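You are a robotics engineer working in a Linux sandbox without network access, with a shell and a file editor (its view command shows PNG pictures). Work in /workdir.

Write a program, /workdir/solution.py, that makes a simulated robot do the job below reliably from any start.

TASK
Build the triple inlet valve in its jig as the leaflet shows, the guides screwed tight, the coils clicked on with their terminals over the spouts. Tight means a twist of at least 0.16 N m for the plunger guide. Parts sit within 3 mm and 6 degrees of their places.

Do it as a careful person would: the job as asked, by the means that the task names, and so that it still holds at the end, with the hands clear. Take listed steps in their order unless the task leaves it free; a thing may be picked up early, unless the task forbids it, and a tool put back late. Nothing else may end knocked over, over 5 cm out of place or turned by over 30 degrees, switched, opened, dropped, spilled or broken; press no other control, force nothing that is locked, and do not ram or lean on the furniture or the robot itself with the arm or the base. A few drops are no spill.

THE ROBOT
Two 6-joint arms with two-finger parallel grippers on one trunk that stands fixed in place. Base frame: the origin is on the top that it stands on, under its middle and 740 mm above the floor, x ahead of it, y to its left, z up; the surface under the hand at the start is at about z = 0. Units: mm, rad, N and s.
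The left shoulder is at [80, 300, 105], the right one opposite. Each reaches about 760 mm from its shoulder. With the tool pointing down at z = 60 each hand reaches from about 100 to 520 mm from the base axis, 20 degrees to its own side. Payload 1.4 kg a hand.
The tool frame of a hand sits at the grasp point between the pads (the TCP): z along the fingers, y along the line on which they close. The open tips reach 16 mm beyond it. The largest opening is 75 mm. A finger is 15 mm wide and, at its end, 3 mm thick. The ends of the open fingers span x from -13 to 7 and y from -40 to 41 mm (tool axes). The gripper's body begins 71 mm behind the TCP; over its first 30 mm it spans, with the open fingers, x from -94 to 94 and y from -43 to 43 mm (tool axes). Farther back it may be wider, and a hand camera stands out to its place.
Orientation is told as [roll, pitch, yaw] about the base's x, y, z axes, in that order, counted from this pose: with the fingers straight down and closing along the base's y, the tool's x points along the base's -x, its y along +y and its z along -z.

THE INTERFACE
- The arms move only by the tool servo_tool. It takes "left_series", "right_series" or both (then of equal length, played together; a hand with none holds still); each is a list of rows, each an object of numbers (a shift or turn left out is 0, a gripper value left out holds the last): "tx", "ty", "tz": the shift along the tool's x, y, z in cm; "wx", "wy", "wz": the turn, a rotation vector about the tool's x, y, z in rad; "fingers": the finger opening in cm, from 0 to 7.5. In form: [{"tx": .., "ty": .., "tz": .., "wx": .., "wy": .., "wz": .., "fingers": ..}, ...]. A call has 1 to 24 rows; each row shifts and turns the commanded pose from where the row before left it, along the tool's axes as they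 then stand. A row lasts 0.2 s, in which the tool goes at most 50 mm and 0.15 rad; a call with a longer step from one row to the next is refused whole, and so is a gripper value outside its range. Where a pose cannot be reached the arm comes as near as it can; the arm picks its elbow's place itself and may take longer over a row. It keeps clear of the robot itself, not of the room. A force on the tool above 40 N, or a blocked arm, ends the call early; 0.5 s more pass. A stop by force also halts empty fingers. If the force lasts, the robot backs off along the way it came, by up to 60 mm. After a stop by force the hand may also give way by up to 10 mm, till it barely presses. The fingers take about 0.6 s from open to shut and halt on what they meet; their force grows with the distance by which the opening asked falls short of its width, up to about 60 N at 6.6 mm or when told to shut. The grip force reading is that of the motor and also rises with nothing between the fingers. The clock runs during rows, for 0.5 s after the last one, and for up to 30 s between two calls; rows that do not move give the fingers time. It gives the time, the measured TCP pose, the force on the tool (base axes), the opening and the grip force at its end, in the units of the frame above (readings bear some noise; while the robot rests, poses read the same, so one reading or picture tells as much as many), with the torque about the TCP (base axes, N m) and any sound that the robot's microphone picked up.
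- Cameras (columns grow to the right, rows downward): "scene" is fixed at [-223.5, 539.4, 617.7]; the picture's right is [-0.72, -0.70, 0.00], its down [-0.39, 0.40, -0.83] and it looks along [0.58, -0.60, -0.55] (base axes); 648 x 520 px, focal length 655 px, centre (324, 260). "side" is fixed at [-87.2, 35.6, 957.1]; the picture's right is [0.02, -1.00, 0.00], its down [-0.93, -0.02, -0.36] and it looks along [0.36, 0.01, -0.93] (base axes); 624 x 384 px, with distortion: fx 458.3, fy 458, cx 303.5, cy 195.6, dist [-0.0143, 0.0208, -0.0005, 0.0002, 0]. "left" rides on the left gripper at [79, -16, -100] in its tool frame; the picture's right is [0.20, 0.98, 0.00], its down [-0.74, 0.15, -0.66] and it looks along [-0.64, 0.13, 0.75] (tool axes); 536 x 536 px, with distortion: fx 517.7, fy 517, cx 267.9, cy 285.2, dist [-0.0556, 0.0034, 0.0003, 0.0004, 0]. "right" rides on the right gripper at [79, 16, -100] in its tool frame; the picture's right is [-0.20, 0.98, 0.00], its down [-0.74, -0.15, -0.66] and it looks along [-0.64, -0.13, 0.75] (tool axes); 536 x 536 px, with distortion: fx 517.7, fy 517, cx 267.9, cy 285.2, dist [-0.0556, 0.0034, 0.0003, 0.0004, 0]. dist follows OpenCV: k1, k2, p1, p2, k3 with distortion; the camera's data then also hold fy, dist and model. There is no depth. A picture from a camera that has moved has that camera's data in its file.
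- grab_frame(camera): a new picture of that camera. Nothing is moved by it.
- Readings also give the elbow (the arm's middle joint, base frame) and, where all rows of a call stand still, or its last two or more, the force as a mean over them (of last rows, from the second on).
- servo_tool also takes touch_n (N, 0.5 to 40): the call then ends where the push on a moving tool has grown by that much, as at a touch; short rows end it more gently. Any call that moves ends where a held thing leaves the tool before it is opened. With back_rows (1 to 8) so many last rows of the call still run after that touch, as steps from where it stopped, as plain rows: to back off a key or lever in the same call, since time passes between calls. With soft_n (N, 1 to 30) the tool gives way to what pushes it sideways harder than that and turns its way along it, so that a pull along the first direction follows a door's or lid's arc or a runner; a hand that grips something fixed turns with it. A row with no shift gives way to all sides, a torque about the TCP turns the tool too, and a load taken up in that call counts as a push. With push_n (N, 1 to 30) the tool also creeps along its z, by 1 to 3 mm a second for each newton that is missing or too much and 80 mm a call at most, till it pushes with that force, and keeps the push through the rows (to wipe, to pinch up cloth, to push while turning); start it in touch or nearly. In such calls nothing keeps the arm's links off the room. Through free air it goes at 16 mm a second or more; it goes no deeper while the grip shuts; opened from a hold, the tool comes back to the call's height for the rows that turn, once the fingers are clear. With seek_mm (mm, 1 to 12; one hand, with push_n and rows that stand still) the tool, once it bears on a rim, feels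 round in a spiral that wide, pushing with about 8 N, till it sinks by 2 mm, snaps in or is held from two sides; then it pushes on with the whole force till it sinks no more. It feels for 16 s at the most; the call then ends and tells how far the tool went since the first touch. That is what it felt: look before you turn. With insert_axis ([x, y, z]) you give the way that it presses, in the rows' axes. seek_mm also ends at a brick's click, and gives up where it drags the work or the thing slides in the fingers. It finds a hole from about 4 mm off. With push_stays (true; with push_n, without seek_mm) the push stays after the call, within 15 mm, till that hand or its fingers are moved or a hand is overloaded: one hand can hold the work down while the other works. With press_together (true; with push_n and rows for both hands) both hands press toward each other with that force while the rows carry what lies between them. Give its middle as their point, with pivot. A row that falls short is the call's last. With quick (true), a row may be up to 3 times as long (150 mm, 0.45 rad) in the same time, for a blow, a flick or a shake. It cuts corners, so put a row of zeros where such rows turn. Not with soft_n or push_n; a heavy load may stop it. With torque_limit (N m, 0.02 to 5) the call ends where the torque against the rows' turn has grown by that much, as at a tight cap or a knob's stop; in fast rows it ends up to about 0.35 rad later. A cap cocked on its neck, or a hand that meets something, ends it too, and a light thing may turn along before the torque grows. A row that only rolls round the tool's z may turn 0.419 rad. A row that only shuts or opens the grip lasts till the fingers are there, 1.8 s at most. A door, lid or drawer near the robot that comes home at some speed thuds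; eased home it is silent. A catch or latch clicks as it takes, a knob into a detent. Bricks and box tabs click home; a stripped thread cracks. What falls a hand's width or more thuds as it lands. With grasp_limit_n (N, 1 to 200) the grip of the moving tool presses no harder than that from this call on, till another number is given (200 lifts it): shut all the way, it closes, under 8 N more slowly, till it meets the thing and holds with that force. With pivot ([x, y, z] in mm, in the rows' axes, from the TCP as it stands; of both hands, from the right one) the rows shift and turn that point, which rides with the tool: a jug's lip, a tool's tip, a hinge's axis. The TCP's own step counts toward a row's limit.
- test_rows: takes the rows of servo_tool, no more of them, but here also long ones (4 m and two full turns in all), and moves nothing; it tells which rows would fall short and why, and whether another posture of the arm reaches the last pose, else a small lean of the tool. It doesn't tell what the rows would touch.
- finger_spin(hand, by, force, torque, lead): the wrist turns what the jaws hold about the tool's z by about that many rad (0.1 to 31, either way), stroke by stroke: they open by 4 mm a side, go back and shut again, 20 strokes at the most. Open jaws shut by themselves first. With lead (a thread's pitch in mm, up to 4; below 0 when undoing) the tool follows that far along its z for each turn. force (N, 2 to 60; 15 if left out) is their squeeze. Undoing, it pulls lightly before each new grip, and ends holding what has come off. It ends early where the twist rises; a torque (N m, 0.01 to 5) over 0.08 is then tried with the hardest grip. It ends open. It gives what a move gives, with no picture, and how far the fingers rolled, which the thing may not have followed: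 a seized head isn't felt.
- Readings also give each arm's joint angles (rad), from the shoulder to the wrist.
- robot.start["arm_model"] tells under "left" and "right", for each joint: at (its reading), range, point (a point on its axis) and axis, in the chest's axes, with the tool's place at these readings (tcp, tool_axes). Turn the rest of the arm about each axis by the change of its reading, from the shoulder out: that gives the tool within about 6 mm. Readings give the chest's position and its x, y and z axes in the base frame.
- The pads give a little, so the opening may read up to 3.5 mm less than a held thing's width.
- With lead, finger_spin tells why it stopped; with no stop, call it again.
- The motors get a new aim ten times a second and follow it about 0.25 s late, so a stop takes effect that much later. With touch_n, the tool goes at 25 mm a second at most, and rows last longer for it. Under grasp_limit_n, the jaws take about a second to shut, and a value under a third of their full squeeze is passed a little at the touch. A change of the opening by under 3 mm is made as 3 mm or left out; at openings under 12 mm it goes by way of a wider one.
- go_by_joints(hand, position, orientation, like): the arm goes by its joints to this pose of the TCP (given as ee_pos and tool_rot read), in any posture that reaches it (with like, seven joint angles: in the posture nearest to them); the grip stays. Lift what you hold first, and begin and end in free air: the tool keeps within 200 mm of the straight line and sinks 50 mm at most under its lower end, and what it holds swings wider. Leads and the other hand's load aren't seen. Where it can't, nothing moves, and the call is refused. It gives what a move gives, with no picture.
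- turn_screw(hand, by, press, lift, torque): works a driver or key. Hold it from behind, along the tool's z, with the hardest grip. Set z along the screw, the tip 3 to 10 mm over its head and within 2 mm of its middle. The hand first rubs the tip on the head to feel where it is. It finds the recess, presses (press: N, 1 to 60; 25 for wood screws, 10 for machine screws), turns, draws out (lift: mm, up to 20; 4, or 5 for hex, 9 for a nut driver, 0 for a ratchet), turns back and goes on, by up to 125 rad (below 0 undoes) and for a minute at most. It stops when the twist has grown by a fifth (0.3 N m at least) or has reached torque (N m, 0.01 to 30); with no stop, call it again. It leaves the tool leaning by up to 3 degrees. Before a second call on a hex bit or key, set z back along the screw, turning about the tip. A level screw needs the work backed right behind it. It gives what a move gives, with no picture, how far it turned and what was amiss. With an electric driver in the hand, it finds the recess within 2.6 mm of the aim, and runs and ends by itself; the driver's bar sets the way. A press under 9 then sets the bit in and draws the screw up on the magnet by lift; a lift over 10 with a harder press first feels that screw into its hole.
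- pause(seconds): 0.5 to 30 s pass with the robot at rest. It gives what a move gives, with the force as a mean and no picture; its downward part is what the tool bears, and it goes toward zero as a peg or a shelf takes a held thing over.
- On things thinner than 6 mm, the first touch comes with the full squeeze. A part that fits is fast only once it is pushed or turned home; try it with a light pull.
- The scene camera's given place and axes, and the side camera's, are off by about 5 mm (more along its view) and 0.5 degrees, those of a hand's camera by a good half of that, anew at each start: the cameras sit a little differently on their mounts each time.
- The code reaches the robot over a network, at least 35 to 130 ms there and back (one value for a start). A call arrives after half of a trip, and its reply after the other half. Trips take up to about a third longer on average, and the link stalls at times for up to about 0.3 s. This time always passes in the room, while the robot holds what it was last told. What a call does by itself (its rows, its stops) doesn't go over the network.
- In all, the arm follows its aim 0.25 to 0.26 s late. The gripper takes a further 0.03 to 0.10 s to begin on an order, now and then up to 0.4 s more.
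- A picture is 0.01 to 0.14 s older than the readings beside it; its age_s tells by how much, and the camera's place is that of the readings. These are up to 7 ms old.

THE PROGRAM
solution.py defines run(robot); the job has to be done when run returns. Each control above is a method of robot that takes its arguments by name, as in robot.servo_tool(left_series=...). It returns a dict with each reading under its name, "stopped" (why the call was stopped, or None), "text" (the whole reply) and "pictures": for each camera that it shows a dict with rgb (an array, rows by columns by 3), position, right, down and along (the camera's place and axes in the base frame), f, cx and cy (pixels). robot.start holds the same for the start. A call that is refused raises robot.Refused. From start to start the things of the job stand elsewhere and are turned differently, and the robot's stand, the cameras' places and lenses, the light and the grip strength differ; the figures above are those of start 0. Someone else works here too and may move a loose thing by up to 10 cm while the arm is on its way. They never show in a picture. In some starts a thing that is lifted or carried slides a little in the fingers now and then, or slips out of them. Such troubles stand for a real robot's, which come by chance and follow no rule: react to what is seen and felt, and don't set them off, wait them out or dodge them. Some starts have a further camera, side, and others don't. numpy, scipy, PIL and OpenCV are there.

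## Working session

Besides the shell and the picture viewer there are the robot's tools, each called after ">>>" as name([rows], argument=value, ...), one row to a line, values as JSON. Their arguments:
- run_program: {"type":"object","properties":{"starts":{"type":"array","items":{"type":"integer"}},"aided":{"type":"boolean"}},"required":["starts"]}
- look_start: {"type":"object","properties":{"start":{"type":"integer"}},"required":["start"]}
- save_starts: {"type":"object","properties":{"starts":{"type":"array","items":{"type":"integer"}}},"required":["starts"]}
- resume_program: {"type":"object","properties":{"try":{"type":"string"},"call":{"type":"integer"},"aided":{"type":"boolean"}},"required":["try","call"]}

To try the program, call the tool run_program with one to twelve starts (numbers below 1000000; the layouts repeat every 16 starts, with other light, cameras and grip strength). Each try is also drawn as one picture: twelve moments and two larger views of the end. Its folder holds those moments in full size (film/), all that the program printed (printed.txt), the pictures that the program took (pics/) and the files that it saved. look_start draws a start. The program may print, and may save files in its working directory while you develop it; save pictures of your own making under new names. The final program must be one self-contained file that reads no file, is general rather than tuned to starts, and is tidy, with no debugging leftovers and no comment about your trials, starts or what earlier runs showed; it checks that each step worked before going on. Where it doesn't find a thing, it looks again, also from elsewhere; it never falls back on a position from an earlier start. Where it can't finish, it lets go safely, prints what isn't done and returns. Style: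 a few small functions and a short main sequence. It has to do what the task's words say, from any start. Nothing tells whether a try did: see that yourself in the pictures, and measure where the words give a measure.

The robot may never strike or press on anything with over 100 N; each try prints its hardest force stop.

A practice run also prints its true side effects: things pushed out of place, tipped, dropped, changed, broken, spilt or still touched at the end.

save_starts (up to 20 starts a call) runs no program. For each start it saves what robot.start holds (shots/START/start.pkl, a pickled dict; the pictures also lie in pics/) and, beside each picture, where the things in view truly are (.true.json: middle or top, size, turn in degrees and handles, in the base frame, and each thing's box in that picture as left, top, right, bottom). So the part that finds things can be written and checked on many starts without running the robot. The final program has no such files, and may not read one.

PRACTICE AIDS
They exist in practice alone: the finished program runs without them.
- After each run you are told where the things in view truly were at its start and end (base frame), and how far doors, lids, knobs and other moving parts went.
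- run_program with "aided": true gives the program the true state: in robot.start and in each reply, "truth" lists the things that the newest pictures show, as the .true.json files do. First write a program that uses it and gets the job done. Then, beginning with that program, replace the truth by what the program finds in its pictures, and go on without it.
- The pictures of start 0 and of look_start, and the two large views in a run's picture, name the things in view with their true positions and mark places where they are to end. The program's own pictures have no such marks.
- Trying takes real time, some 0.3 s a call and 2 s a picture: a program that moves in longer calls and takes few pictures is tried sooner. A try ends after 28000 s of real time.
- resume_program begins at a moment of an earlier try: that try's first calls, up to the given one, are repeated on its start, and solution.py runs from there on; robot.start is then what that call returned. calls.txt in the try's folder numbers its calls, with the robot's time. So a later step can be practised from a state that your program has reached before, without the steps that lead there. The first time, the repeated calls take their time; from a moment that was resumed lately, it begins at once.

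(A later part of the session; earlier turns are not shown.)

View /workdir/dev/side0.png

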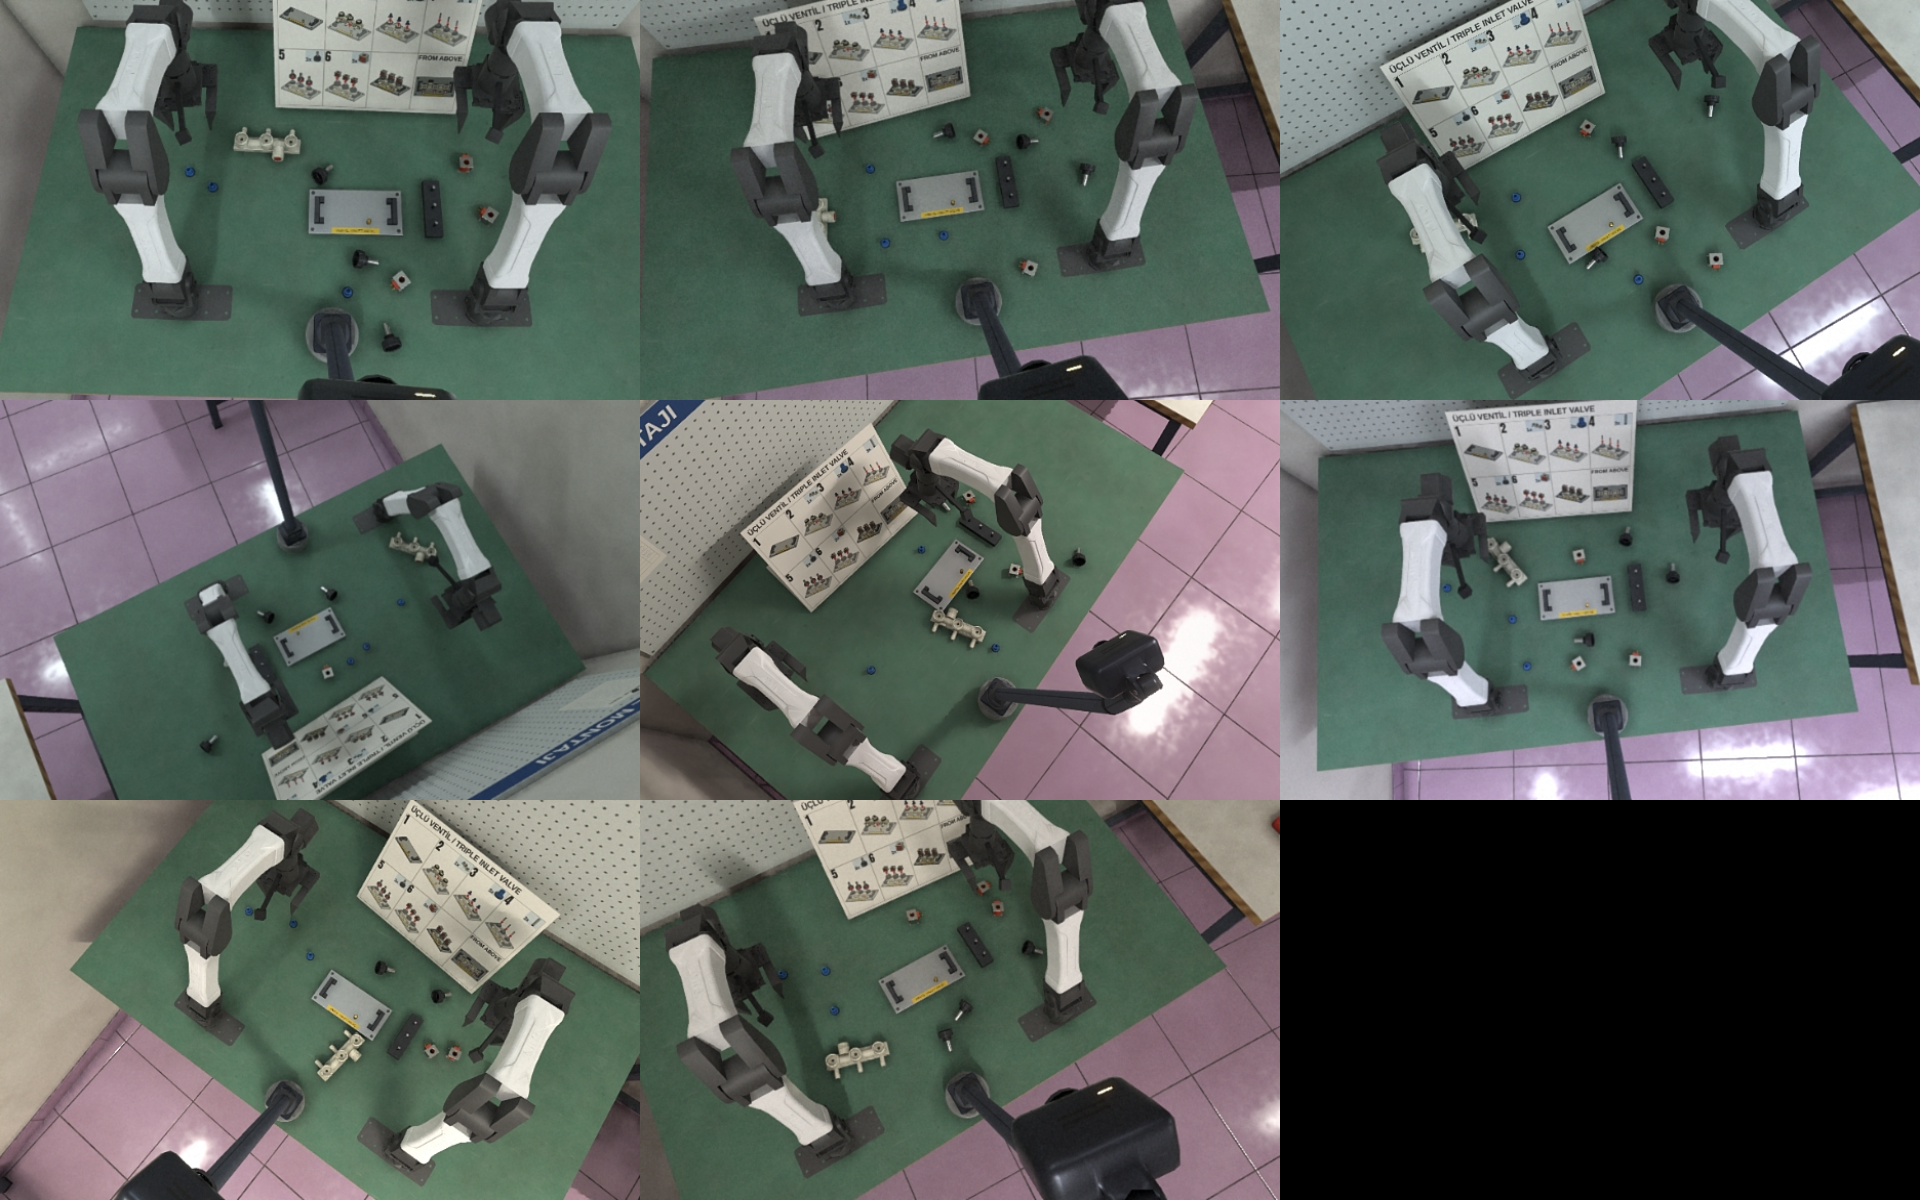

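View /workdir/dev/side1.png

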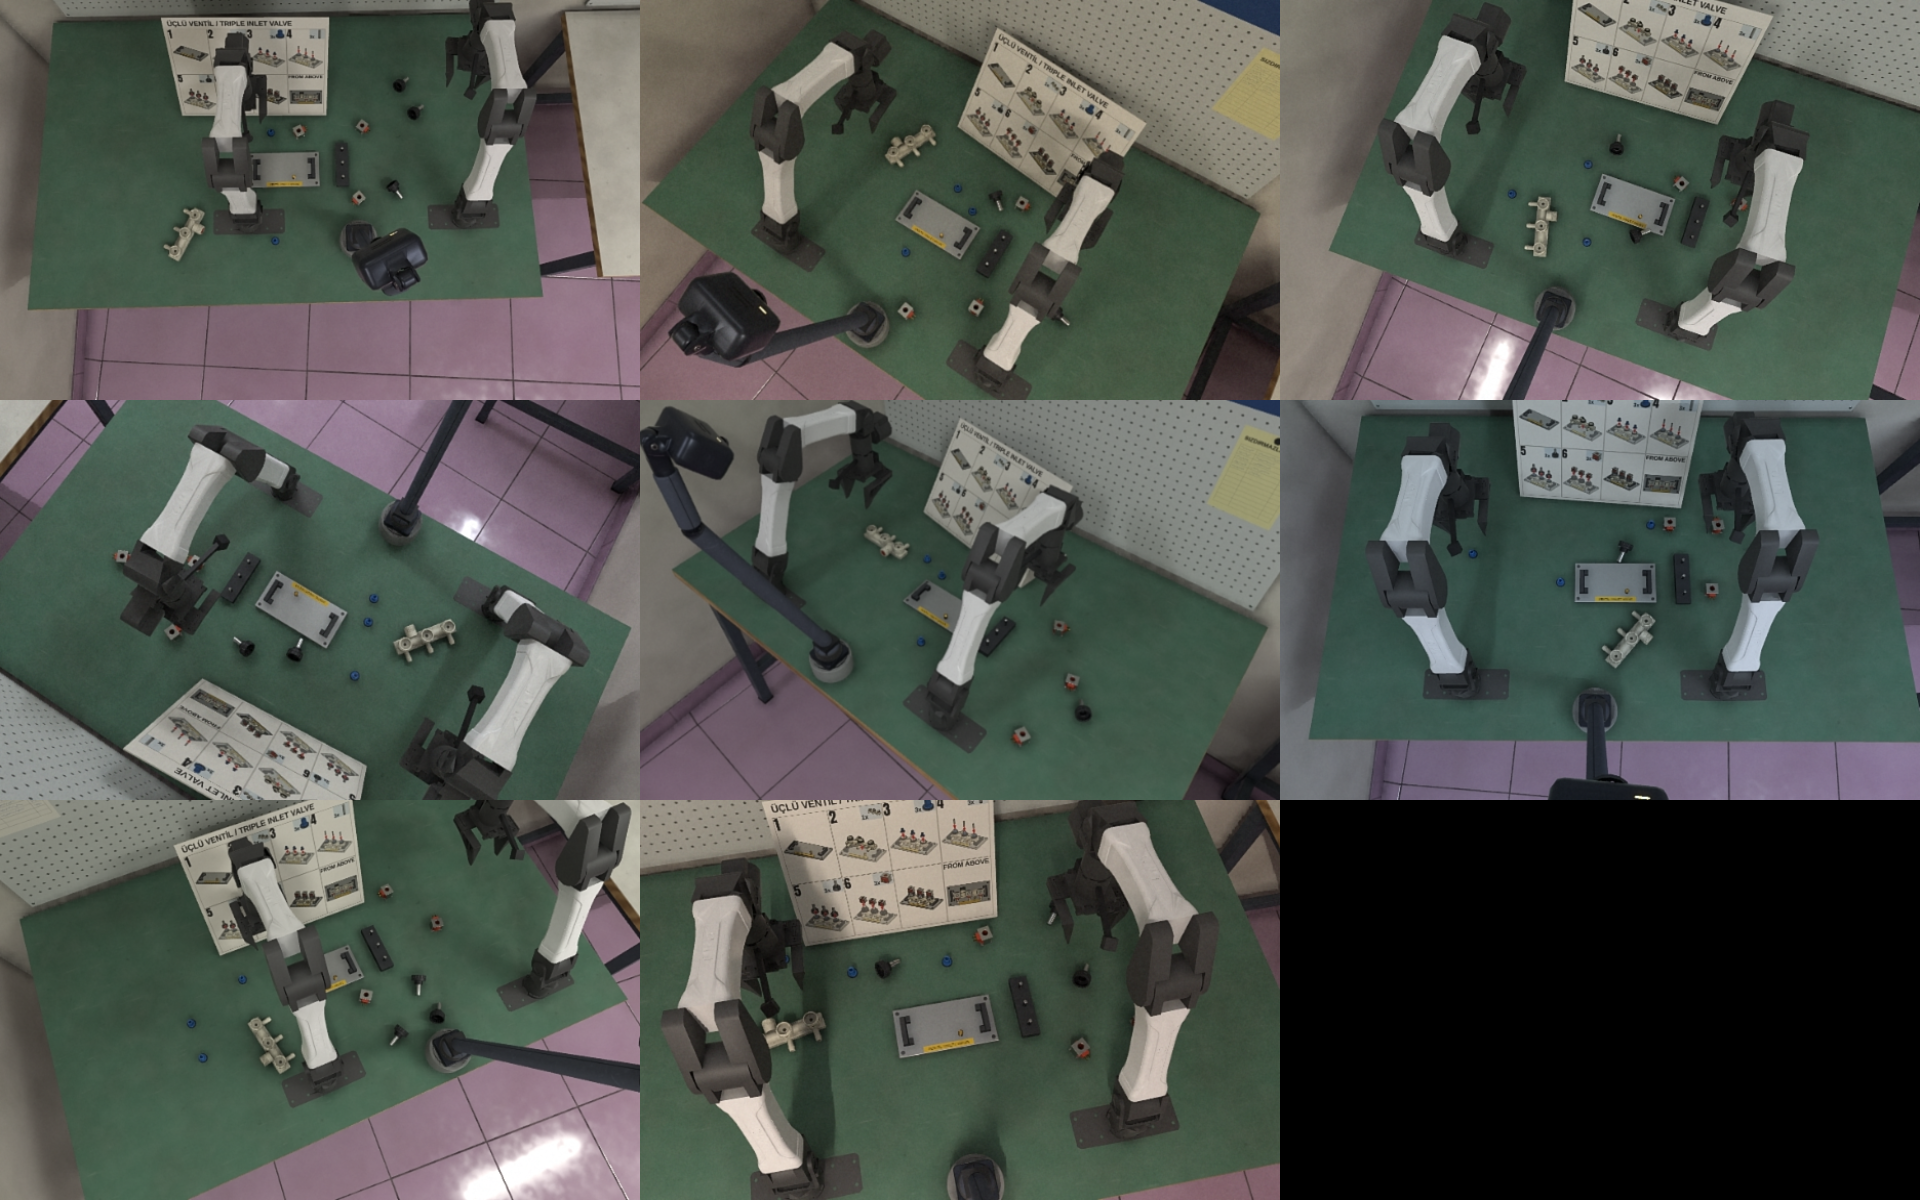

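View /workdir/dev/scene0.png

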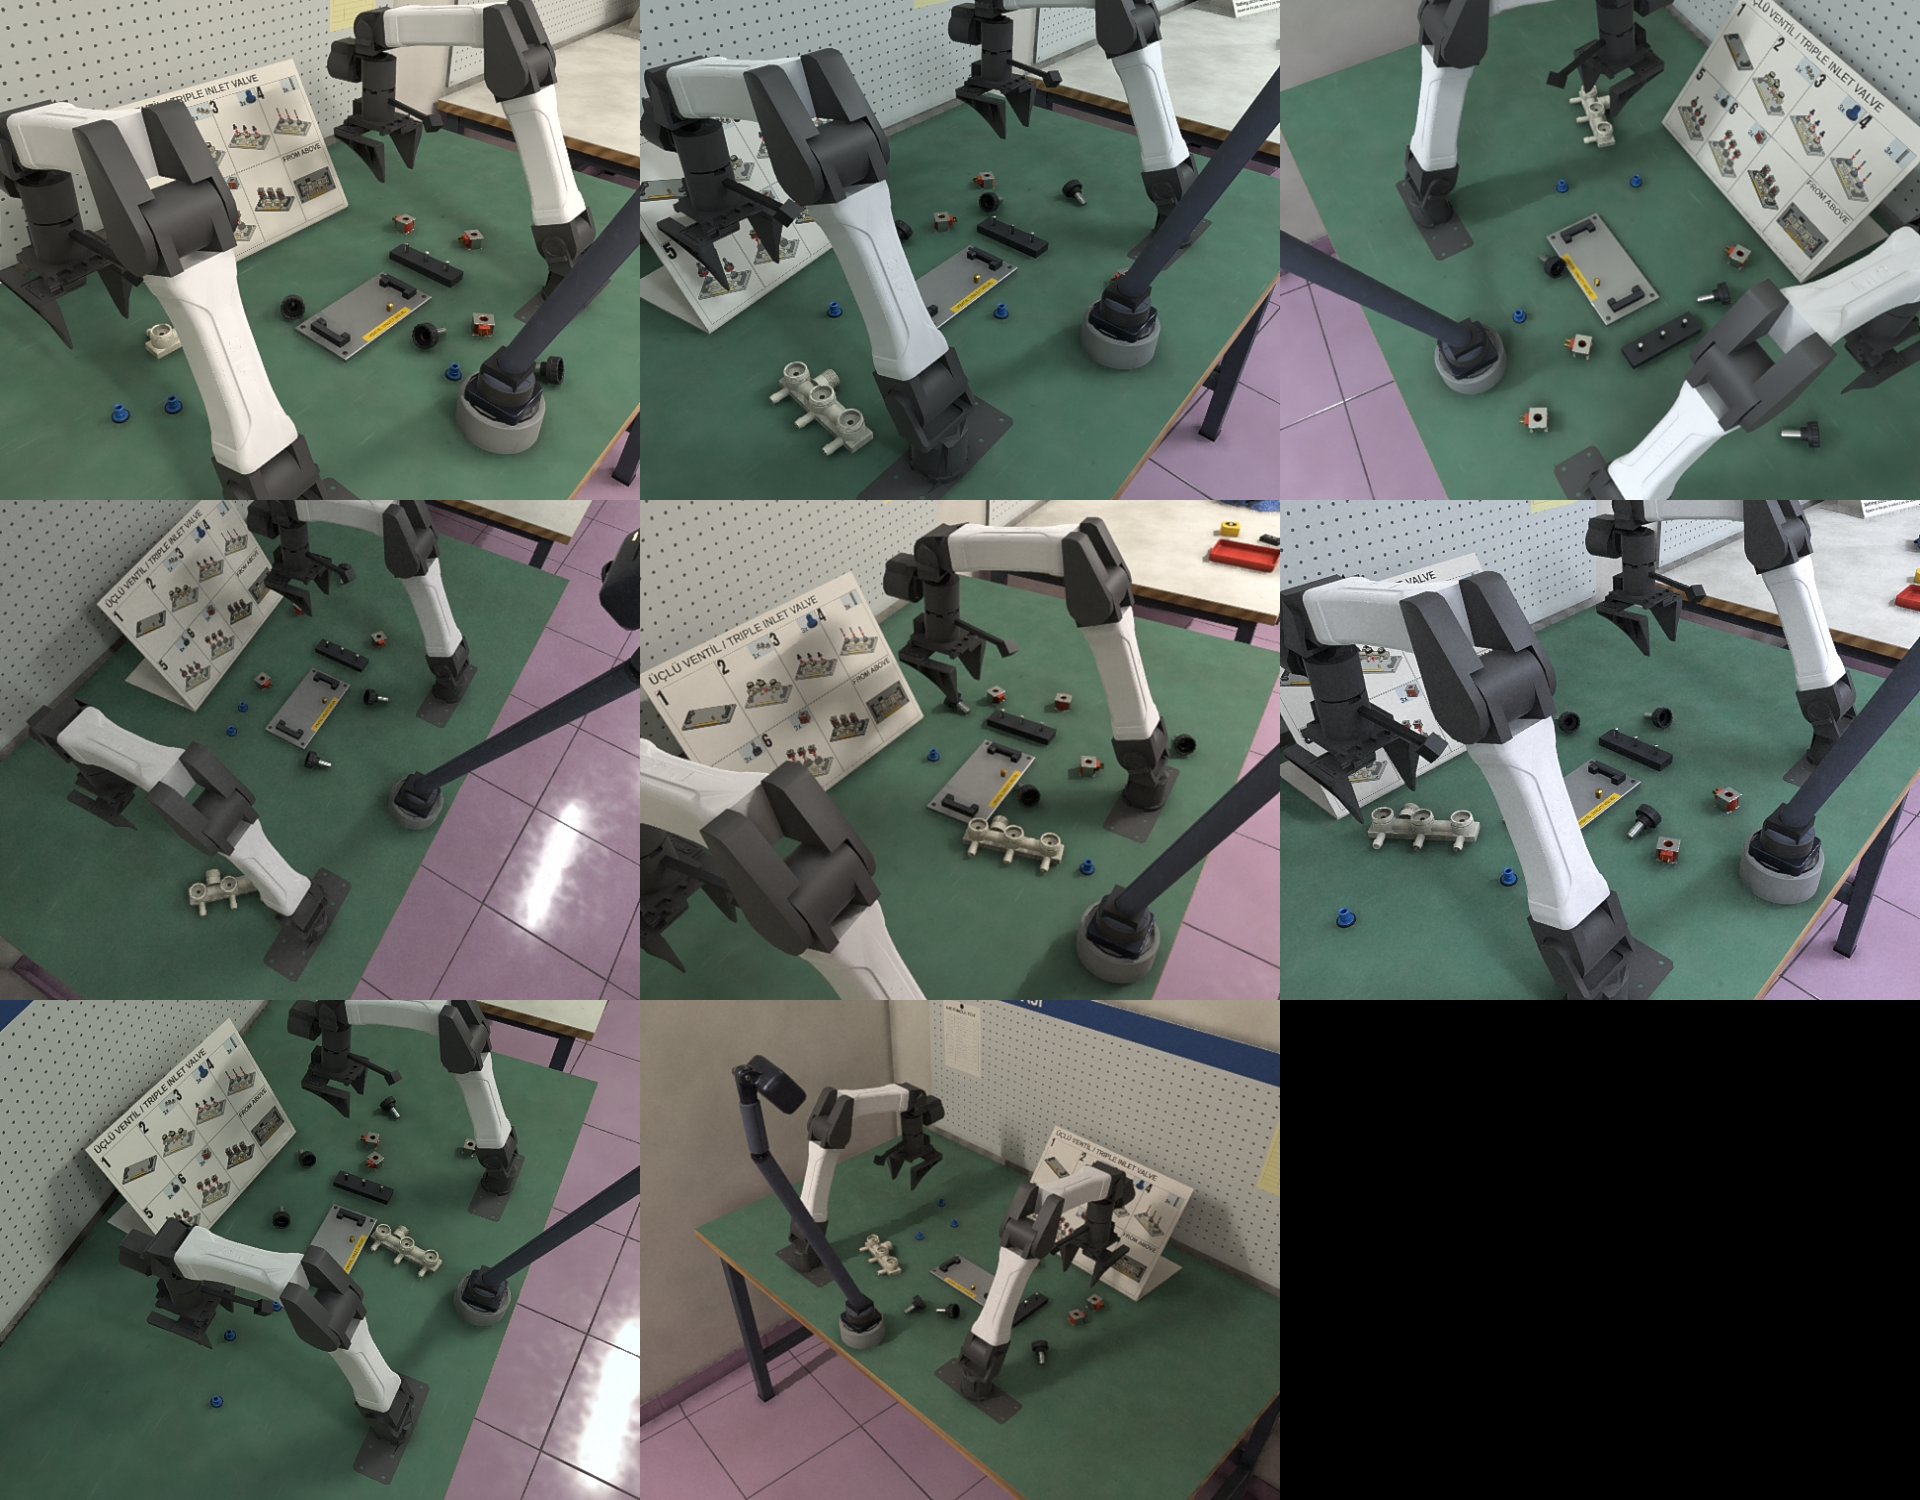

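View /workdir/dev/scene1.png

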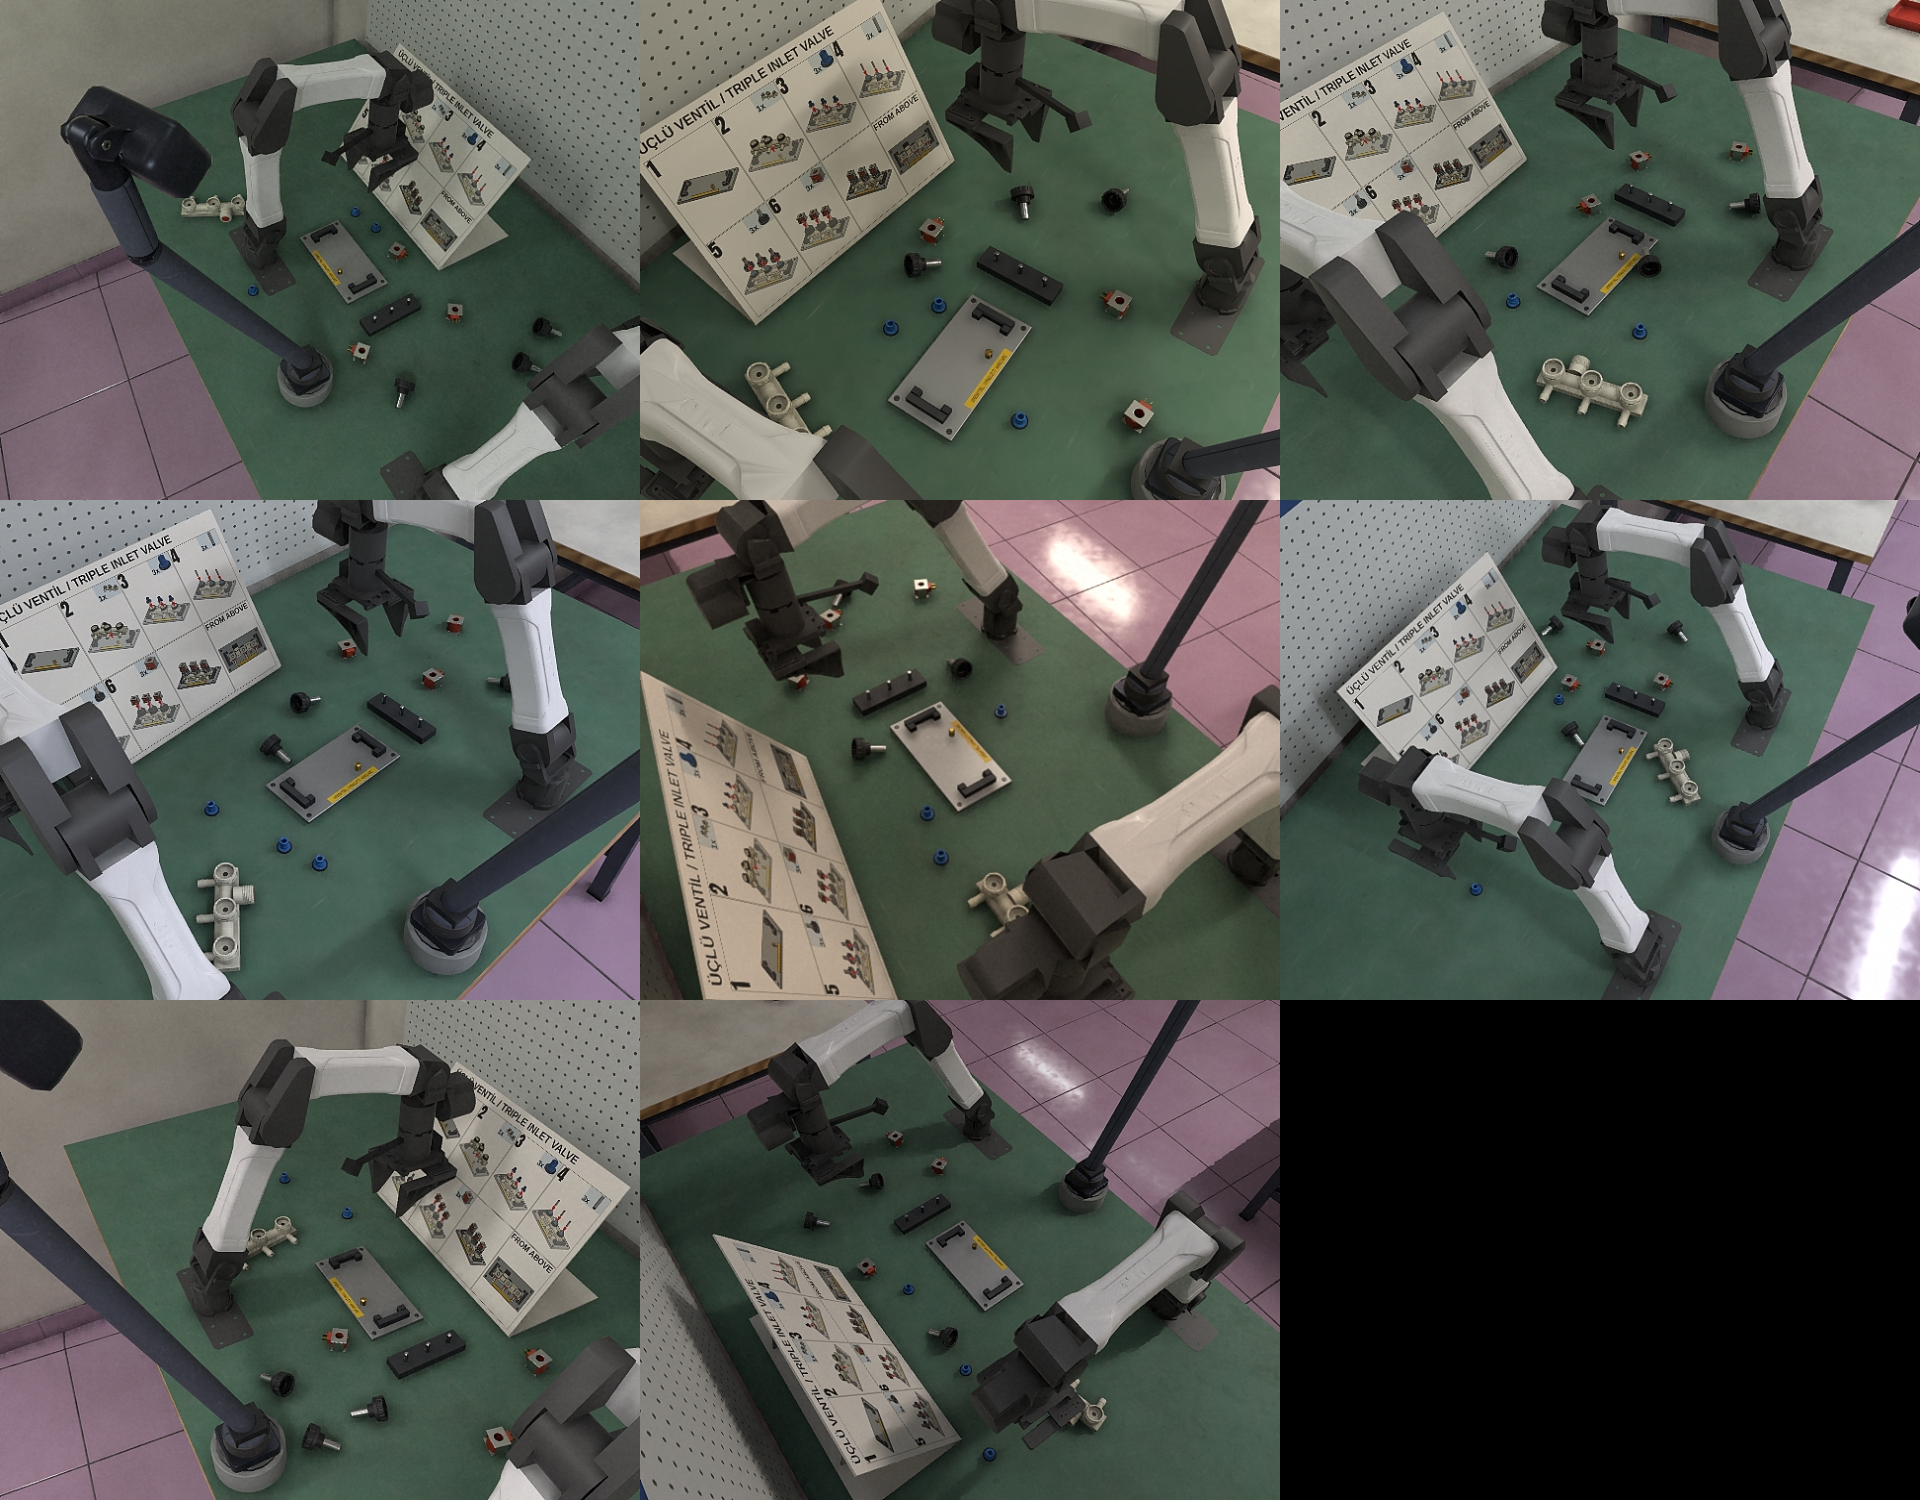

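```bash
cd /workdir; cat > dev/base.py <<'E'
import time, pickle
import numpy as np, cv2
from scipy.spatial.transform import Rotation as Rot
DOWN=np.diag([-1.,1.,-1.])
def pose(R,p):
    T=np.eye(4); T[:3,:3]=R; T[:3,3]=p; return T
def inv(T): return pose(T[:3,:3].T,-T[:3,:3].T@T[:3,3])
def rv(v): return Rot.from_rotvec(v).as_matrix()
def lg(R): return Rot.from_matrix(R).as_rotvec()
def read(r,h): return pose(Rot.from_euler('xyz',r[h+'_tool_rot']).as_matrix()@DOWN,r[h+'_ee_pos'])
def rpy(r,p,y): return Rot.from_euler('xyz',np.radians([r,p,y])).as_matrix()@DOWN
def rows(A,B,mm=35,rad=.12):
    w=lg(A[:3,:3].T@B[:3,:3]); d=B[:3,3]-A[:3,3]
    n=int(max(1,np.ceil(np.linalg.norm(d)/mm),np.ceil(np.linalg.norm(w)/rad)))
    out=[];R=A[:3,:3]
    for i in range(n):
        t=R.T@d/n/10
        out.append(dict(tx=t[0],ty=t[1],tz=t[2],wx=w[0]/n,wy=w[1]/n,wz=w[2]/n)); R=R@rv(w/n)
    return [{k:float(v) for k,v in r.items()} for r in out]
E
cat dev/base.py > solution.py; cat >> solution.py <<'E'
def run(robot):
    log=[]
    print(robot.start.get('truth'))
    h='right'; cmd=read(robot.start,h)
    def go(T,name,**k):
        nonlocal cmd
        rs=rows(cmd,T)
        t=time.time()
        for i in range(0,len(rs),24):
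            r=robot.servo_tool(**{h+'_series':rs[i:i+24]},**k)
        cmd=T
        M=read(r,h)
        print(name,'dt',round(time.time()-t,2),'err',(M[:3,3]-T[:3,3]).round(1),np.degrees(lg(M[:3,:3]@T[:3,:3].T)).round(1),r['stopped'],list(r['pictures']),r['clock'])
        t=time.time(); g=robot.grab_frame(camera=h); print('  grab',time.time()-t, g.keys(), list(g['pictures']))
        log.append((name,T,{k:v for k,v in r.items() if k!='pictures'},dict(g['pictures'][h])))
        return r
    r=go(pose(rpy(0,0,0),[350,-280,200]),'up')
    print(r['text'])
    for z in (130,10):
      for y in (-230,-130,-30,70)[::1 if z>100 else -1]:
        go(pose(rpy(0,-30,-10),[460+(z-10)*.3,y,z+75]),f'leaf {y} {z}')
    go(pose(rpy(0,0,0),[260,-80,120]),'jig')
    go(pose(rpy(0,0,0),[260,-80,60]),'jig')
    go(pose(rpy(0,0,0),[265,-215,80]),'rack')
    go(pose(rpy(0,0,0),[265,-215,60]),'rack')
    go(pose(rpy(0,0,0),[265,-215,60]),'rack')
    pickle.dump(log,open('log.pkl','wb'))
E
```

```text
(no output)
```

>>> run_program(starts=[0], aided=true)

```text
start 0: the program ran to its end; ended at 18 s after 28 calls; force stops 1, the hardest at 40 N; side effects: none; picture: runs/003_start0/film.png
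truly, at the start (base frame, mm): valve body middle [411.0, 148.0, 17.0], turned 88.0 degrees; diaphragm middle [306.0, 261.0, 10.0], turned 57.0 degrees; plunger middle [225.0, -215.0, 20.0], turned -90.0 degrees; diaphragm middle [341.0, 316.0, 10.0], turned 179.0 degrees; plunger middle [265.0, -215.0, 20.0], turned -90.0 degrees; diaphragm middle [85.0, -32.0, 10.0], turned 27.0 degrees; plunger middle [305.0, -215.0, 20.0], turned -90.0 degrees; plunger guide middle [2.0, -111.0, 14.0], turned 14.0 degrees; coil middle [375.0, -294.0, 12.0], turned 89.0 degrees; plunger guide middle [343.0, 16.0, 14.0], turned -43.0 degrees; coil middle [105.0, -134.0, 12.0], turned -143.0 degrees; plunger guide middle [148.0, -72.0, 14.0], turned -95.0 degrees; coil middle [253.0, -328.0, 12.0], turned 144.0 degrees; leaflet middle [601.0, -79.0, 133.0], turned -91.0 degrees
truly, at the end (base frame, mm): valve body middle [411.0, 148.0, 17.0], turned 88.0 degrees; diaphragm middle [306.0, 261.0, 10.0], turned 57.0 degrees; plunger middle [225.0, -215.0, 20.0], turned -90.0 degrees; diaphragm middle [341.0, 316.0, 10.0], turned 179.0 degrees; plunger middle [265.0, -215.0, 20.0], turned -90.0 degrees; diaphragm middle [85.0, -32.0, 10.0], turned 27.0 degrees; plunger middle [305.0, -215.0, 20.0], turned -90.0 degrees; plunger guide middle [2.0, -111.0, 14.0], turned 14.0 degrees; coil middle [375.0, -294.0, 12.0], turned 89.0 degrees; plunger guide middle [343.0, 16.0, 14.0], turned -43.0 degrees; coil middle [105.0, -134.0, 12.0], turned -143.0 degrees; plunger guide middle [148.0, -72.0, 14.0], turned -95.0 degrees; coil middle [253.0, -328.0, 12.0], turned 144.0 degrees; leaflet middle [601.0, -79.0, 133.0], turned -91.0 degrees
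nts allow a turn about the tool's z of: [2.094, -2.094]
chest position: [-0.1, -0.1, 105.0]
chest axes: [[1.0, 0.0, 0.0], [0.0, 1.0, 0.0], [0.0, 0.0, 1.0]]
leaf -230 130 dt 0.59 err [ 15.9  -8.5 -37.8] [0.2 1.  0.5] None [] 2.6
  grab 0.61041259765625 dict_keys(['stopped', 'text', 'taken', 'truth', 'pictures']) ['right']
leaf -130 130 dt 0.44 err [ 19.6  -8.3 -35.2] [0.5 0.2 0.5] None [] 3.9
  grab 0.517564058303833 dict_keys(['stopped', 'text', 'taken', 'truth', 'pictures']) ['right']
leaf -30 130 dt 0.49 err [ 18.4 -41.5 -38.8] [0.4 0.3 0.5] None [] 5.3
  grab 0.6431620121002197 dict_keys(['stopped', 'text', 'taken', 'truth', 'pictures']) ['right']
leaf 70 130 dt 0.33 err [  18.1 -140.7  -39.6] [0.4 0.3 0.5] None [] 6.2
  grab 0.6008169651031494 dict_keys(['stopped', 'text', 'taken', 'truth', 'pictures']) ['right']
leaf 70 10 dt 0.51 err [  17.8 -140.9  -44.6] [0.  1.1 0.5] None [] 7.6
  grab 0.5294904708862305 dict_keys(['stopped', 'text', 'taken', 'truth', 'pictures']) ['right']
leaf -30 10 dt 0.42 err [  17.6 -137.5  -43.1] [-0.   0.6 -0.2] None [] 8.8
  grab 0.5284616947174072 dict_keys(['stopped', 'text', 'taken', 'truth', 'pictures']) ['right']
leaf -130 10 dt 0.46 err [  17.8 -136.6  -44. ] [ 0.1  0.8 -0.2] None [] 10.1
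  grab 0.528681755065918 dict_keys(['stopped', 'text', 'taken', 'truth', 'pictures']) ['right']
leaf -230 10 dt 0.47 err [  14.6 -137.2  -43.5] [ 0.3  0.7 -0.1] None [] 11.3
  grab 0.6158008575439453 dict_keys(['stopped', 'text', 'taken', 'truth', 'pictures']) ['right']
jig dt 0.81 err [  20.4 -140.7  -41.1] [ 0.2 -0.1  0.1] None [] 13.5
  grab 0.6923248767852783 dict_keys(['stopped', 'text', 'taken', 'truth', 'pictures']) ['right']
jig dt 0.36 err [  19.9 -140.3  -36. ] [ 0.3 -0.6  0.2] None [] 14.6
  grab 0.5413892269134521 dict_keys(['stopped', 'text', 'taken', 'truth', 'pictures']) ['right']
rack dt 0.52 err [ 17.5 -19.5 -55.7] [12.9  0.5  0.7] stopped in row 4 (right hand): the force on the tool passed its limit at 40 N (the readings are from after the stop); the commanded pose is now the measured one [] 15.9
  grab 0.5610084533691406 dict_keys(['stopped', 'text', 'taken', 'truth', 'pictures']) ['right']
rack dt 0.3 err [ 17.9 -19.7 -37.4] [11.8  0.4  0.9] None [] 16.8
  grab 0.6115398406982422 dict_keys(['stopped', 'text', 'taken', 'truth', 'pictures']) ['right']
rack dt 0.31 err [ 17.8 -19.8 -37.4] [11.8  0.4  0.9] None [] 17.6
  grab 0.49712681770324707 dict_keys(['stopped', 'text', 'taken', 'truth', 'pictures']) ['right']
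```

```bash
cd /workdir; ls runs/003_start0 runs/003_start0/pics; head -c 5000 runs/003_start0/printed.txt | tail -c 2600; cat runs/003_start0/calls.txt | cut -c1-250 | head -20; python3 -c "
import pickle
L=pickle.load(open('runs/003_start0/log.pkl','rb'))
for n,T,r,g in L[1:5]: print(n, r['text'][:700]); print()
print(L[1][2].keys())
"
```

```text
runs/003_start0:
calls.txt
film
film.png
log.pkl
pics
printed.txt
solution.py

runs/003_start0/pics:
000_left.json
000_left.png
000_right.json
000_right.png
000_scene.json
000_scene.png
000_side.json
000_side.png
002_right.json
002_right.png
004_right.json
004_right.png
006_right.json
006_right.png
009_right.json
009_right.png
011_right.json
011_right.png
013_right.json
013_right.png
015_right.json
015_right.png
017_right.json
017_right.png
020_right.json
020_right.png
022_right.json
022_right.png
024_right.json
024_right.png
026_right.json
026_right.png
029_right.json
029_right.png
031_right.json
031_right.png
 0.005]
right_force: [2.6, -1.3, -1.1]
right_torque: [-0.01, -0.06, 0.08]
right_width: 75.0
right_grip_force: 0.1
right_joint angles: [0.03, 0.358, 0.0, 1.281, 1.529, 1.564, 0.026]
right_elbow: [171.9, -297.0, 351.9]
right hand out of reach, approached as far as the arm can: row 2 (row 2: joint 4 at its end (1 is at the shoulder); short by 12.0 mm and 0.0 rad)
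right joints allow a turn about the tool's z of: [2.094, -2.094]
chest position: [-0.1, -0.1, 105.0]
chest axes: [[1.0, 0.0, 0.0], [0.0, 1.0, 0.0], [0.0, 0.0, 1.0]]
leaf -230 130 dt 0.59 err [ 15.9  -8.5 -37.8] [0.2 1.  0.5] None [] 2.6
  grab 0.61041259765625 dict_keys(['stopped', 'text', 'taken', 'truth', 'pictures']) ['right']
leaf -130 130 dt 0.44 err [ 19.6  -8.3 -35.2] [0.5 0.2 0.5] None [] 3.9
  grab 0.517564058303833 dict_keys(['stopped', 'text', 'taken', 'truth', 'pictures']) ['right']
leaf -30 130 dt 0.49 err [ 18.4 -41.5 -38.8] [0.4 0.3 0.5] None [] 5.3
  grab 0.6431620121002197 dict_keys(['stopped', 'text', 'taken', 'truth', 'pictures']) ['right']
leaf 70 130 dt 0.33 err [  18.1 -140.7  -39.6] [0.4 0.3 0.5] None [] 6.2
  grab 0.6008169651031494 dict_keys(['stopped', 'text', 'taken', 'truth', 'pictures']) ['right']
leaf 70 10 dt 0.51 err [  17.8 -140.9  -44.6] [0.  1.1 0.5] None [] 7.6
  grab 0.5294904708862305 dict_keys(['stopped', 'text', 'taken', 'truth', 'pictures']) ['right']
leaf -30 10 dt 0.42 err [  17.6 -137.5  -43.1] [-0.   0.6 -0.2] None [] 8.8
  grab 0.5284616947174072 dict_keys(['stopped', 'text', 'taken', 'truth', 'pictures']) ['right']
leaf -130 10 dt 0.46 err [  17.8 -136.6  -44. ] [ 0.1  0.8 -0.2] None [] 10.1
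  grab 0.528681755065918 dict_keys(['stopped', 'text', 'taken', 'truth', 'pictures']) ['right']
leaf -230 10 dt 0.47 err [  14.6 -137.2  -43.5] [ 0.3  0.7 -0.1] None [] 11.3
  grab 0.6158008575439453 dict_keys(['stopped', 'text', 'taken', 'truth', 'pictures']) ['right']
jig dt 0.81 err [  20.4 -140.7  -41.1] [ 0.2 -0.1  0.1] None [] 13.5
  grab 0.6923248767852783 dict_keys(['stopped', 'text', 'taken', 'truth', 'pictures']) ['right']
jig dt 0.36 err [  19.9 -140.3  -36. ] [ 0.3 -0.6  0.2] None [] 14.6
  grab 0.5413892269134521 dict_keys(['stopped', 'text', 'taken', 'truth', 'pictures']) ['right']
rack dt 0.52 err [ 17.5 -19.5 -55.7] [12.9  0.5  0.7] stopped in row 4 (right hand): the force on the tool passed its limit at 40 N (the readings are from after the stop); the commanded pose is now the measured one [] 15.9
  grab 0.5610084533691406 dict_keys(['stopped', 'text', 'taken', 'truth', 'pictures']) ['right']
rack dt 0.3 err [ 17.9 -19.7 -37.4] [11.8  0.4  0.9] Non1 1.0 s servo_tool
2 1.0 s grab_frame
3 2.6 s servo_tool
4 2.7 s grab_frame
5 3.9 s servo_tool
6 3.9 s grab_frame
7 5.3 s servo_tool
8 5.4 s grab_frame
9 6.2 s servo_tool
10 6.2 s grab_frame
11 7.6 s servo_tool
12 7.6 s grab_frame
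13 8.8 s servo_tool
14 8.9 s grab_frame
15 10.1 s servo_tool
16 10.1 s grab_frame
17 11.3 s servo_tool
18 11.4 s grab_frame
19 13.5 s servo_tool
20 13.6 s grab_frame
leaf -230 130 clock: 2.6
left_ee_pos: [396.0, 295.6, 112.9]
left_tool_rot: [-0.007, 0.019, 0.002]
left_force: [0.4, 0.0, -0.6]
left_torque: [0.0, -0.03, 0.0]
left_width: 75.0
left_grip_force: 0.1
left_joint angles: [0.009, 0.442, 0.0, 1.337, 1.384, 1.564, 0.01]
left_elbow: [192.9, 298.9, 344.0]
right_ee_pos: [511.9, -238.5, 167.2]
right_tool_rot: [0.0, -0.506, -0.166]
right_force: [-7.4, -2.0, -4.2]
right_torque: [0.0, 0.04, 0.05]
right_width: 75.0
right_grip_force: 0.1
right_joint angles: [0.166, 0.456, 0.0, 1.126, 1.077, 1.73, 0.293]
right_elbow: [193.9, -278.0, 342.1]
right joints allow a turn about the tool's z of: [1.745, -2.443]
chest position: [-0.1, -0.1, 105.0]
chest axes: [[1.0, 0.0, 0.0], [0.0,

leaf -130 130 clock: 3.9
left_ee_pos: [396.0, 295.8, 112.9]
left_tool_rot: [-0.007, 0.019, 0.003]
left_force: [0.2, 0.1, 0.4]
left_torque: [0.03, 0.03, 0.01]
left_width: 75.0
left_grip_force: 0.0
left_joint angles: [0.009, 0.442, 0.0, 1.337, 1.384, 1.564, 0.01]
left_elbow: [192.9, 298.9, 344.0]
right_ee_pos: [515.6, -138.3, 169.8]
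right_tool_rot: [0.009, -0.518, -0.171]
right_force: [-7.3, -3.2, -3.3]
right_torque: [0.03, -0.01, 0.04]
right_width: 75.0
right_grip_force: 0.0
right_joint angles: [0.386, 0.62, 0.0, 0.857, 1.208, 1.827, 0.494]
right_elbow: [221.0, -235.0, 320.0]
right joints allow a turn about the tool's z of: [1.571, -2.618]
chest position: [-0.1, -0.1, 105.0]
chest axes: [[1.0, 0.0, 0.0], [

leaf -30 130 clock: 5.3
left_ee_pos: [396.0, 295.5, 112.9]
left_tool_rot: [-0.007, 0.019, 0.002]
left_force: [-0.3, 0.5, 0.0]
left_torque: [-0.02, 0.0, 0.02]
left_width: 75.0
left_grip_force: 0.1
left_joint angles: [0.009, 0.442, 0.0, 1.337, 1.384, 1.564, 0.01]
left_elbow: [192.9, 298.9, 344.0]
right_ee_pos: [514.4, -71.5, 166.2]
right_tool_rot: [0.007, -0.517, -0.169]
right_force: [1.8, -0.3, 0.3]
right_torque: [-0.03, 0.09, 0.09]
right_width: 75.0
right_grip_force: 0.1
right_joint angles: [0.518, 0.929, 0.0, 0.307, 1.487, 1.883, 0.618]
right_elbow: [261.3, -185.0, 262.9]
right hand out of reach, approached as far as the arm can: row 3 (row 3: the arm can't take that pose from this posture; short by 35.

leaf 70 130 clock: 6.2
left_ee_pos: [396.0, 295.6, 112.9]
left_tool_rot: [-0.007, 0.019, 0.002]
left_force: [0.4, -0.2, 0.3]
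left_torque: [-0.01, -0.03, 0.0]
left_width: 75.0
left_grip_force: 0.1
left_joint angles: [0.009, 0.442, 0.0, 1.337, 1.384, 1.564, 0.01]
left_elbow: [192.9, 298.9, 344.0]
right_ee_pos: [514.1, -70.7, 165.4]
right_tool_rot: [0.007, -0.517, -0.169]
right_force: [0.1, -0.8, 1.6]
right_torque: [0.02, 0.06, 0.03]
right_width: 75.0
right_grip_force: 0.1
right_joint angles: [0.52, 0.927, 0.0, 0.314, 1.484, 1.885, 0.621]
right_elbow: [261.3, -185.0, 262.9]
right hand out of reach, approached as far as the arm can: row 1 (row 1: joint 4 at its end (1 is at the shoulder); short by 30.0 mm a

dict_keys(['stopped', 'text', 'clock', 'left_ee_pos', 'left_tool_rot', 'left_force', 'left_torque', 'left_width', 'left_grip_force', 'left_joint angles', 'left_elbow', 'right_ee_pos', 'right_tool_rot', 'right_force', 'right_torque', 'right_width', 'right_grip_force', 'right_joint angles', 'right_elbow', "right joints allow a turn about the tool's z of", 'chest position', 'chest axes', 'truth'])
```

View /workdir/runs/003_start0/film.png

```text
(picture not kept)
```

```bash
cd /workdir; cat > dev/mont.py <<'E'
import sys, cv2, numpy as np
def mont(files,out,cols=3,scale=1.0,rot=False):
    ims=[]
    for f in files:
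        im=cv2.imread(f) if isinstance(f,str) else f.copy()
        if rot: im=im[::-1,::-1].copy()
        im=cv2.resize(im,None,fx=scale,fy=scale,interpolation=cv2.INTER_AREA if scale<1 else cv2.INTER_CUBIC)
        if isinstance(f,str): cv2.putText(im,f.split('/')[-1][:-4],(4,14),0,.45,(0,255,255),1)
        ims.append(im)
    h=max(i.shape[0] for i in ims);w=max(i.shape[1] for i in ims)
    ims=[cv2.copyMakeBorder(i,0,h-i.shape[0],0,w-i.shape[1],0) for i in ims]
    while len(ims)%cols: ims.append(np.zeros_like(ims[0]))
    cv2.imwrite(out,np.vstack([np.hstack(ims[i:i+cols]) for i in range(0,len(ims),cols)]))
if __name__=='__main__':
    mont(sys.argv[4:],'/workdir/dev/m.png',int(sys.argv[1]),float(sys.argv[2]),sys.argv[3]=='r')
E
P=runs/003_start0/pics; python3 dev/mont.py 3 1 r $P/004_right.png $P/006_right.png $P/009_right.png $P/013_right.png $P/015_right.png $P/017_right.png
cat >> dev/base.py <<'E'
class Chain:
    def __init__(s,start,h):
        m=start['arm_model'][h]; k=[0,1,3,4,5,6]
        C=pose(np.array(start['chest axes']).T,start['chest position'])
        s.at=np.array(m['at'])[k]; s.lim=np.array(m['range'])[k]
        s.pt=np.array(m['point'])[k]@C[:3,:3].T+C[:3,3]
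        ax=np.array(m['axis'])[k]@C[:3,:3].T; s.ax=ax/np.linalg.norm(ax,axis=1)[:,None]
        s.home=C@pose(Rot.from_matrix(np.array(m['tool_axes']).T).as_matrix(),m['tcp'])
    def fk(s,q,full=False):
        T=np.eye(4);P=[];A=[]
        for p,a,d in zip(s.pt,s.ax,q-s.at):
            P.append(T[:3,:3]@p+T[:3,3]);A.append(T[:3,:3]@a)
            R=cv2.Rodrigues(a*d)[0];T=T@pose(R,p-R@p)
        T=T@s.home
        return (T,np.array(P),np.array(A)) if full else T
    def ik(s,G,q,margin=.03,n=40):
        q=np.array(q,float)
        for _ in range(n):
            T,P,A=s.fk(q,True)
            e=np.r_[(G[:3,3]-T[:3,3])/200,cv2.Rodrigues(G[:3,:3]@T[:3,:3].T)[0].ravel()]
            if np.linalg.norm(e)<1e-3: return q
            J=np.vstack([np.cross(A,T[:3,3]-P).T/200,A.T])
            d=np.linalg.solve(J.T@J+1e-3*np.eye(6),J.T@e)
            q=np.clip(q+d*min(1,.5/np.abs(d).max()),s.lim[:,0]+margin,s.lim[:,1]-margin)
        return None
E
cat > dev/ws.py <<'E'
import sys; sys.path.insert(0,'dev')
from base import *
s=pickle.load(open('shots/0/start.pkl','rb'))
c=Chain(s,'right')
L=pickle.load(open('runs/003_start0/log.pkl','rb'))
for n,T,r,g in L[:13:2]:
    q=np.array(r['right_joint angles'])[[0,1,3,4,5,6]]
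    F=c.fk(q);M=read(r,'right'); print((F[:3,3]-M[:3,3]).round(1),np.degrees(lg(F[:3,:3]@M[:3,:3].T)).round(2))
np.set_printoptions(suppress=True,precision=1)
print(c.pt,c.home)
for pitch in (-60,-30,-15,0,15,30,55):
  print('pitch',pitch)
  for z in (10,60,100,140,180,220,260):
    ok=[r for r in range(40,760,10) if c.ik(pose(rpy(0,pitch,0),[60+r,-300,z]),c.at) is not None]
    print('   z',z,ok[:1],ok[-1:])
E
python3 dev/ws.py
```

```text
[ 0.   0.1 -0.1] [-0.06  0.03 -0.05]
[-0.2 -0.4  0.2] [ 0.04 -0.07  0.06]
[ 0.  -0.5  0.2] [-0.02  0.05 -0.05]
[-0.4  0.3 -0.1] [-0.07  0.01  0.1 ]
[-0.2  0.2  0.3] [-0.03  0.03 -0.04]
[-0.2 -0.2  0. ] [ 0.11  0.06 -0.17]
[ 0.  0. -0.] [ 0.02 -0.   -0.04]
[[  59.9 -300.1   64.1]
 [  79.9 -299.9  105. ]
 [ 196.4 -298.8  341.9]
 [ 448.1 -296.4  358.3]
 [ 485.4 -296.1  283.2]
 [ 444.8 -296.2  249.1]] [[  -1.    -0.    -0.   396.9]
 [  -0.     1.     0.  -295.4]
 [   0.     0.    -1.   119.5]
 [   0.     0.     0.     1. ]]
pitch -60
   z 10 [280] [710]
   z 60 [180] [700]
   z 100 [160] [690]
   z 140 [130] [680]
   z 180 [80] [660]
   z 220 [40] [640]
   z 260 [40] [610]
pitch -30
   z 10 [70] [600]
   z 60 [40] [580]
   z 100 [40] [560]
   z 140 [60] [540]
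   z 180 [80] [510]
   z 220 [110] [480]
   z 260 [160] [430]
pitch -15
   z 10 [40] [530]
   z 60 [40] [510]
   z 100 [40] [490]
   z 140 [70] [460]
   z 180 [120] [420]
   z 220 [190] [340]
   z 260 [] []
pitch 0
   z 10 [40] [460]
   z 60 [40] [440]
   z 100 [50] [400]
   z 140 [100] [350]
   z 180 [] []
   z 220 [] []
   z 260 [] []
pitch 15
   z 10 [40] [380]
   z 60 [40] [340]
   z 100 [60] [280]
   z 140 [] []
   z 180 [] []
   z 220 [] []
   z 260 [] []
pitch 30
   z 10 [40] [290]
   z 60 [40] [230]
   z 100 [] []
   z 140 [] []
   z 180 [] []
   z 220 [] []
   z 260 [] []
pitch 55
   z 10 [40] [160]
   z 60 [40] [90]
   z 100 [] []
   z 140 [] []
   z 180 [] []
   z 220 [] []
   z 260 [] []
```

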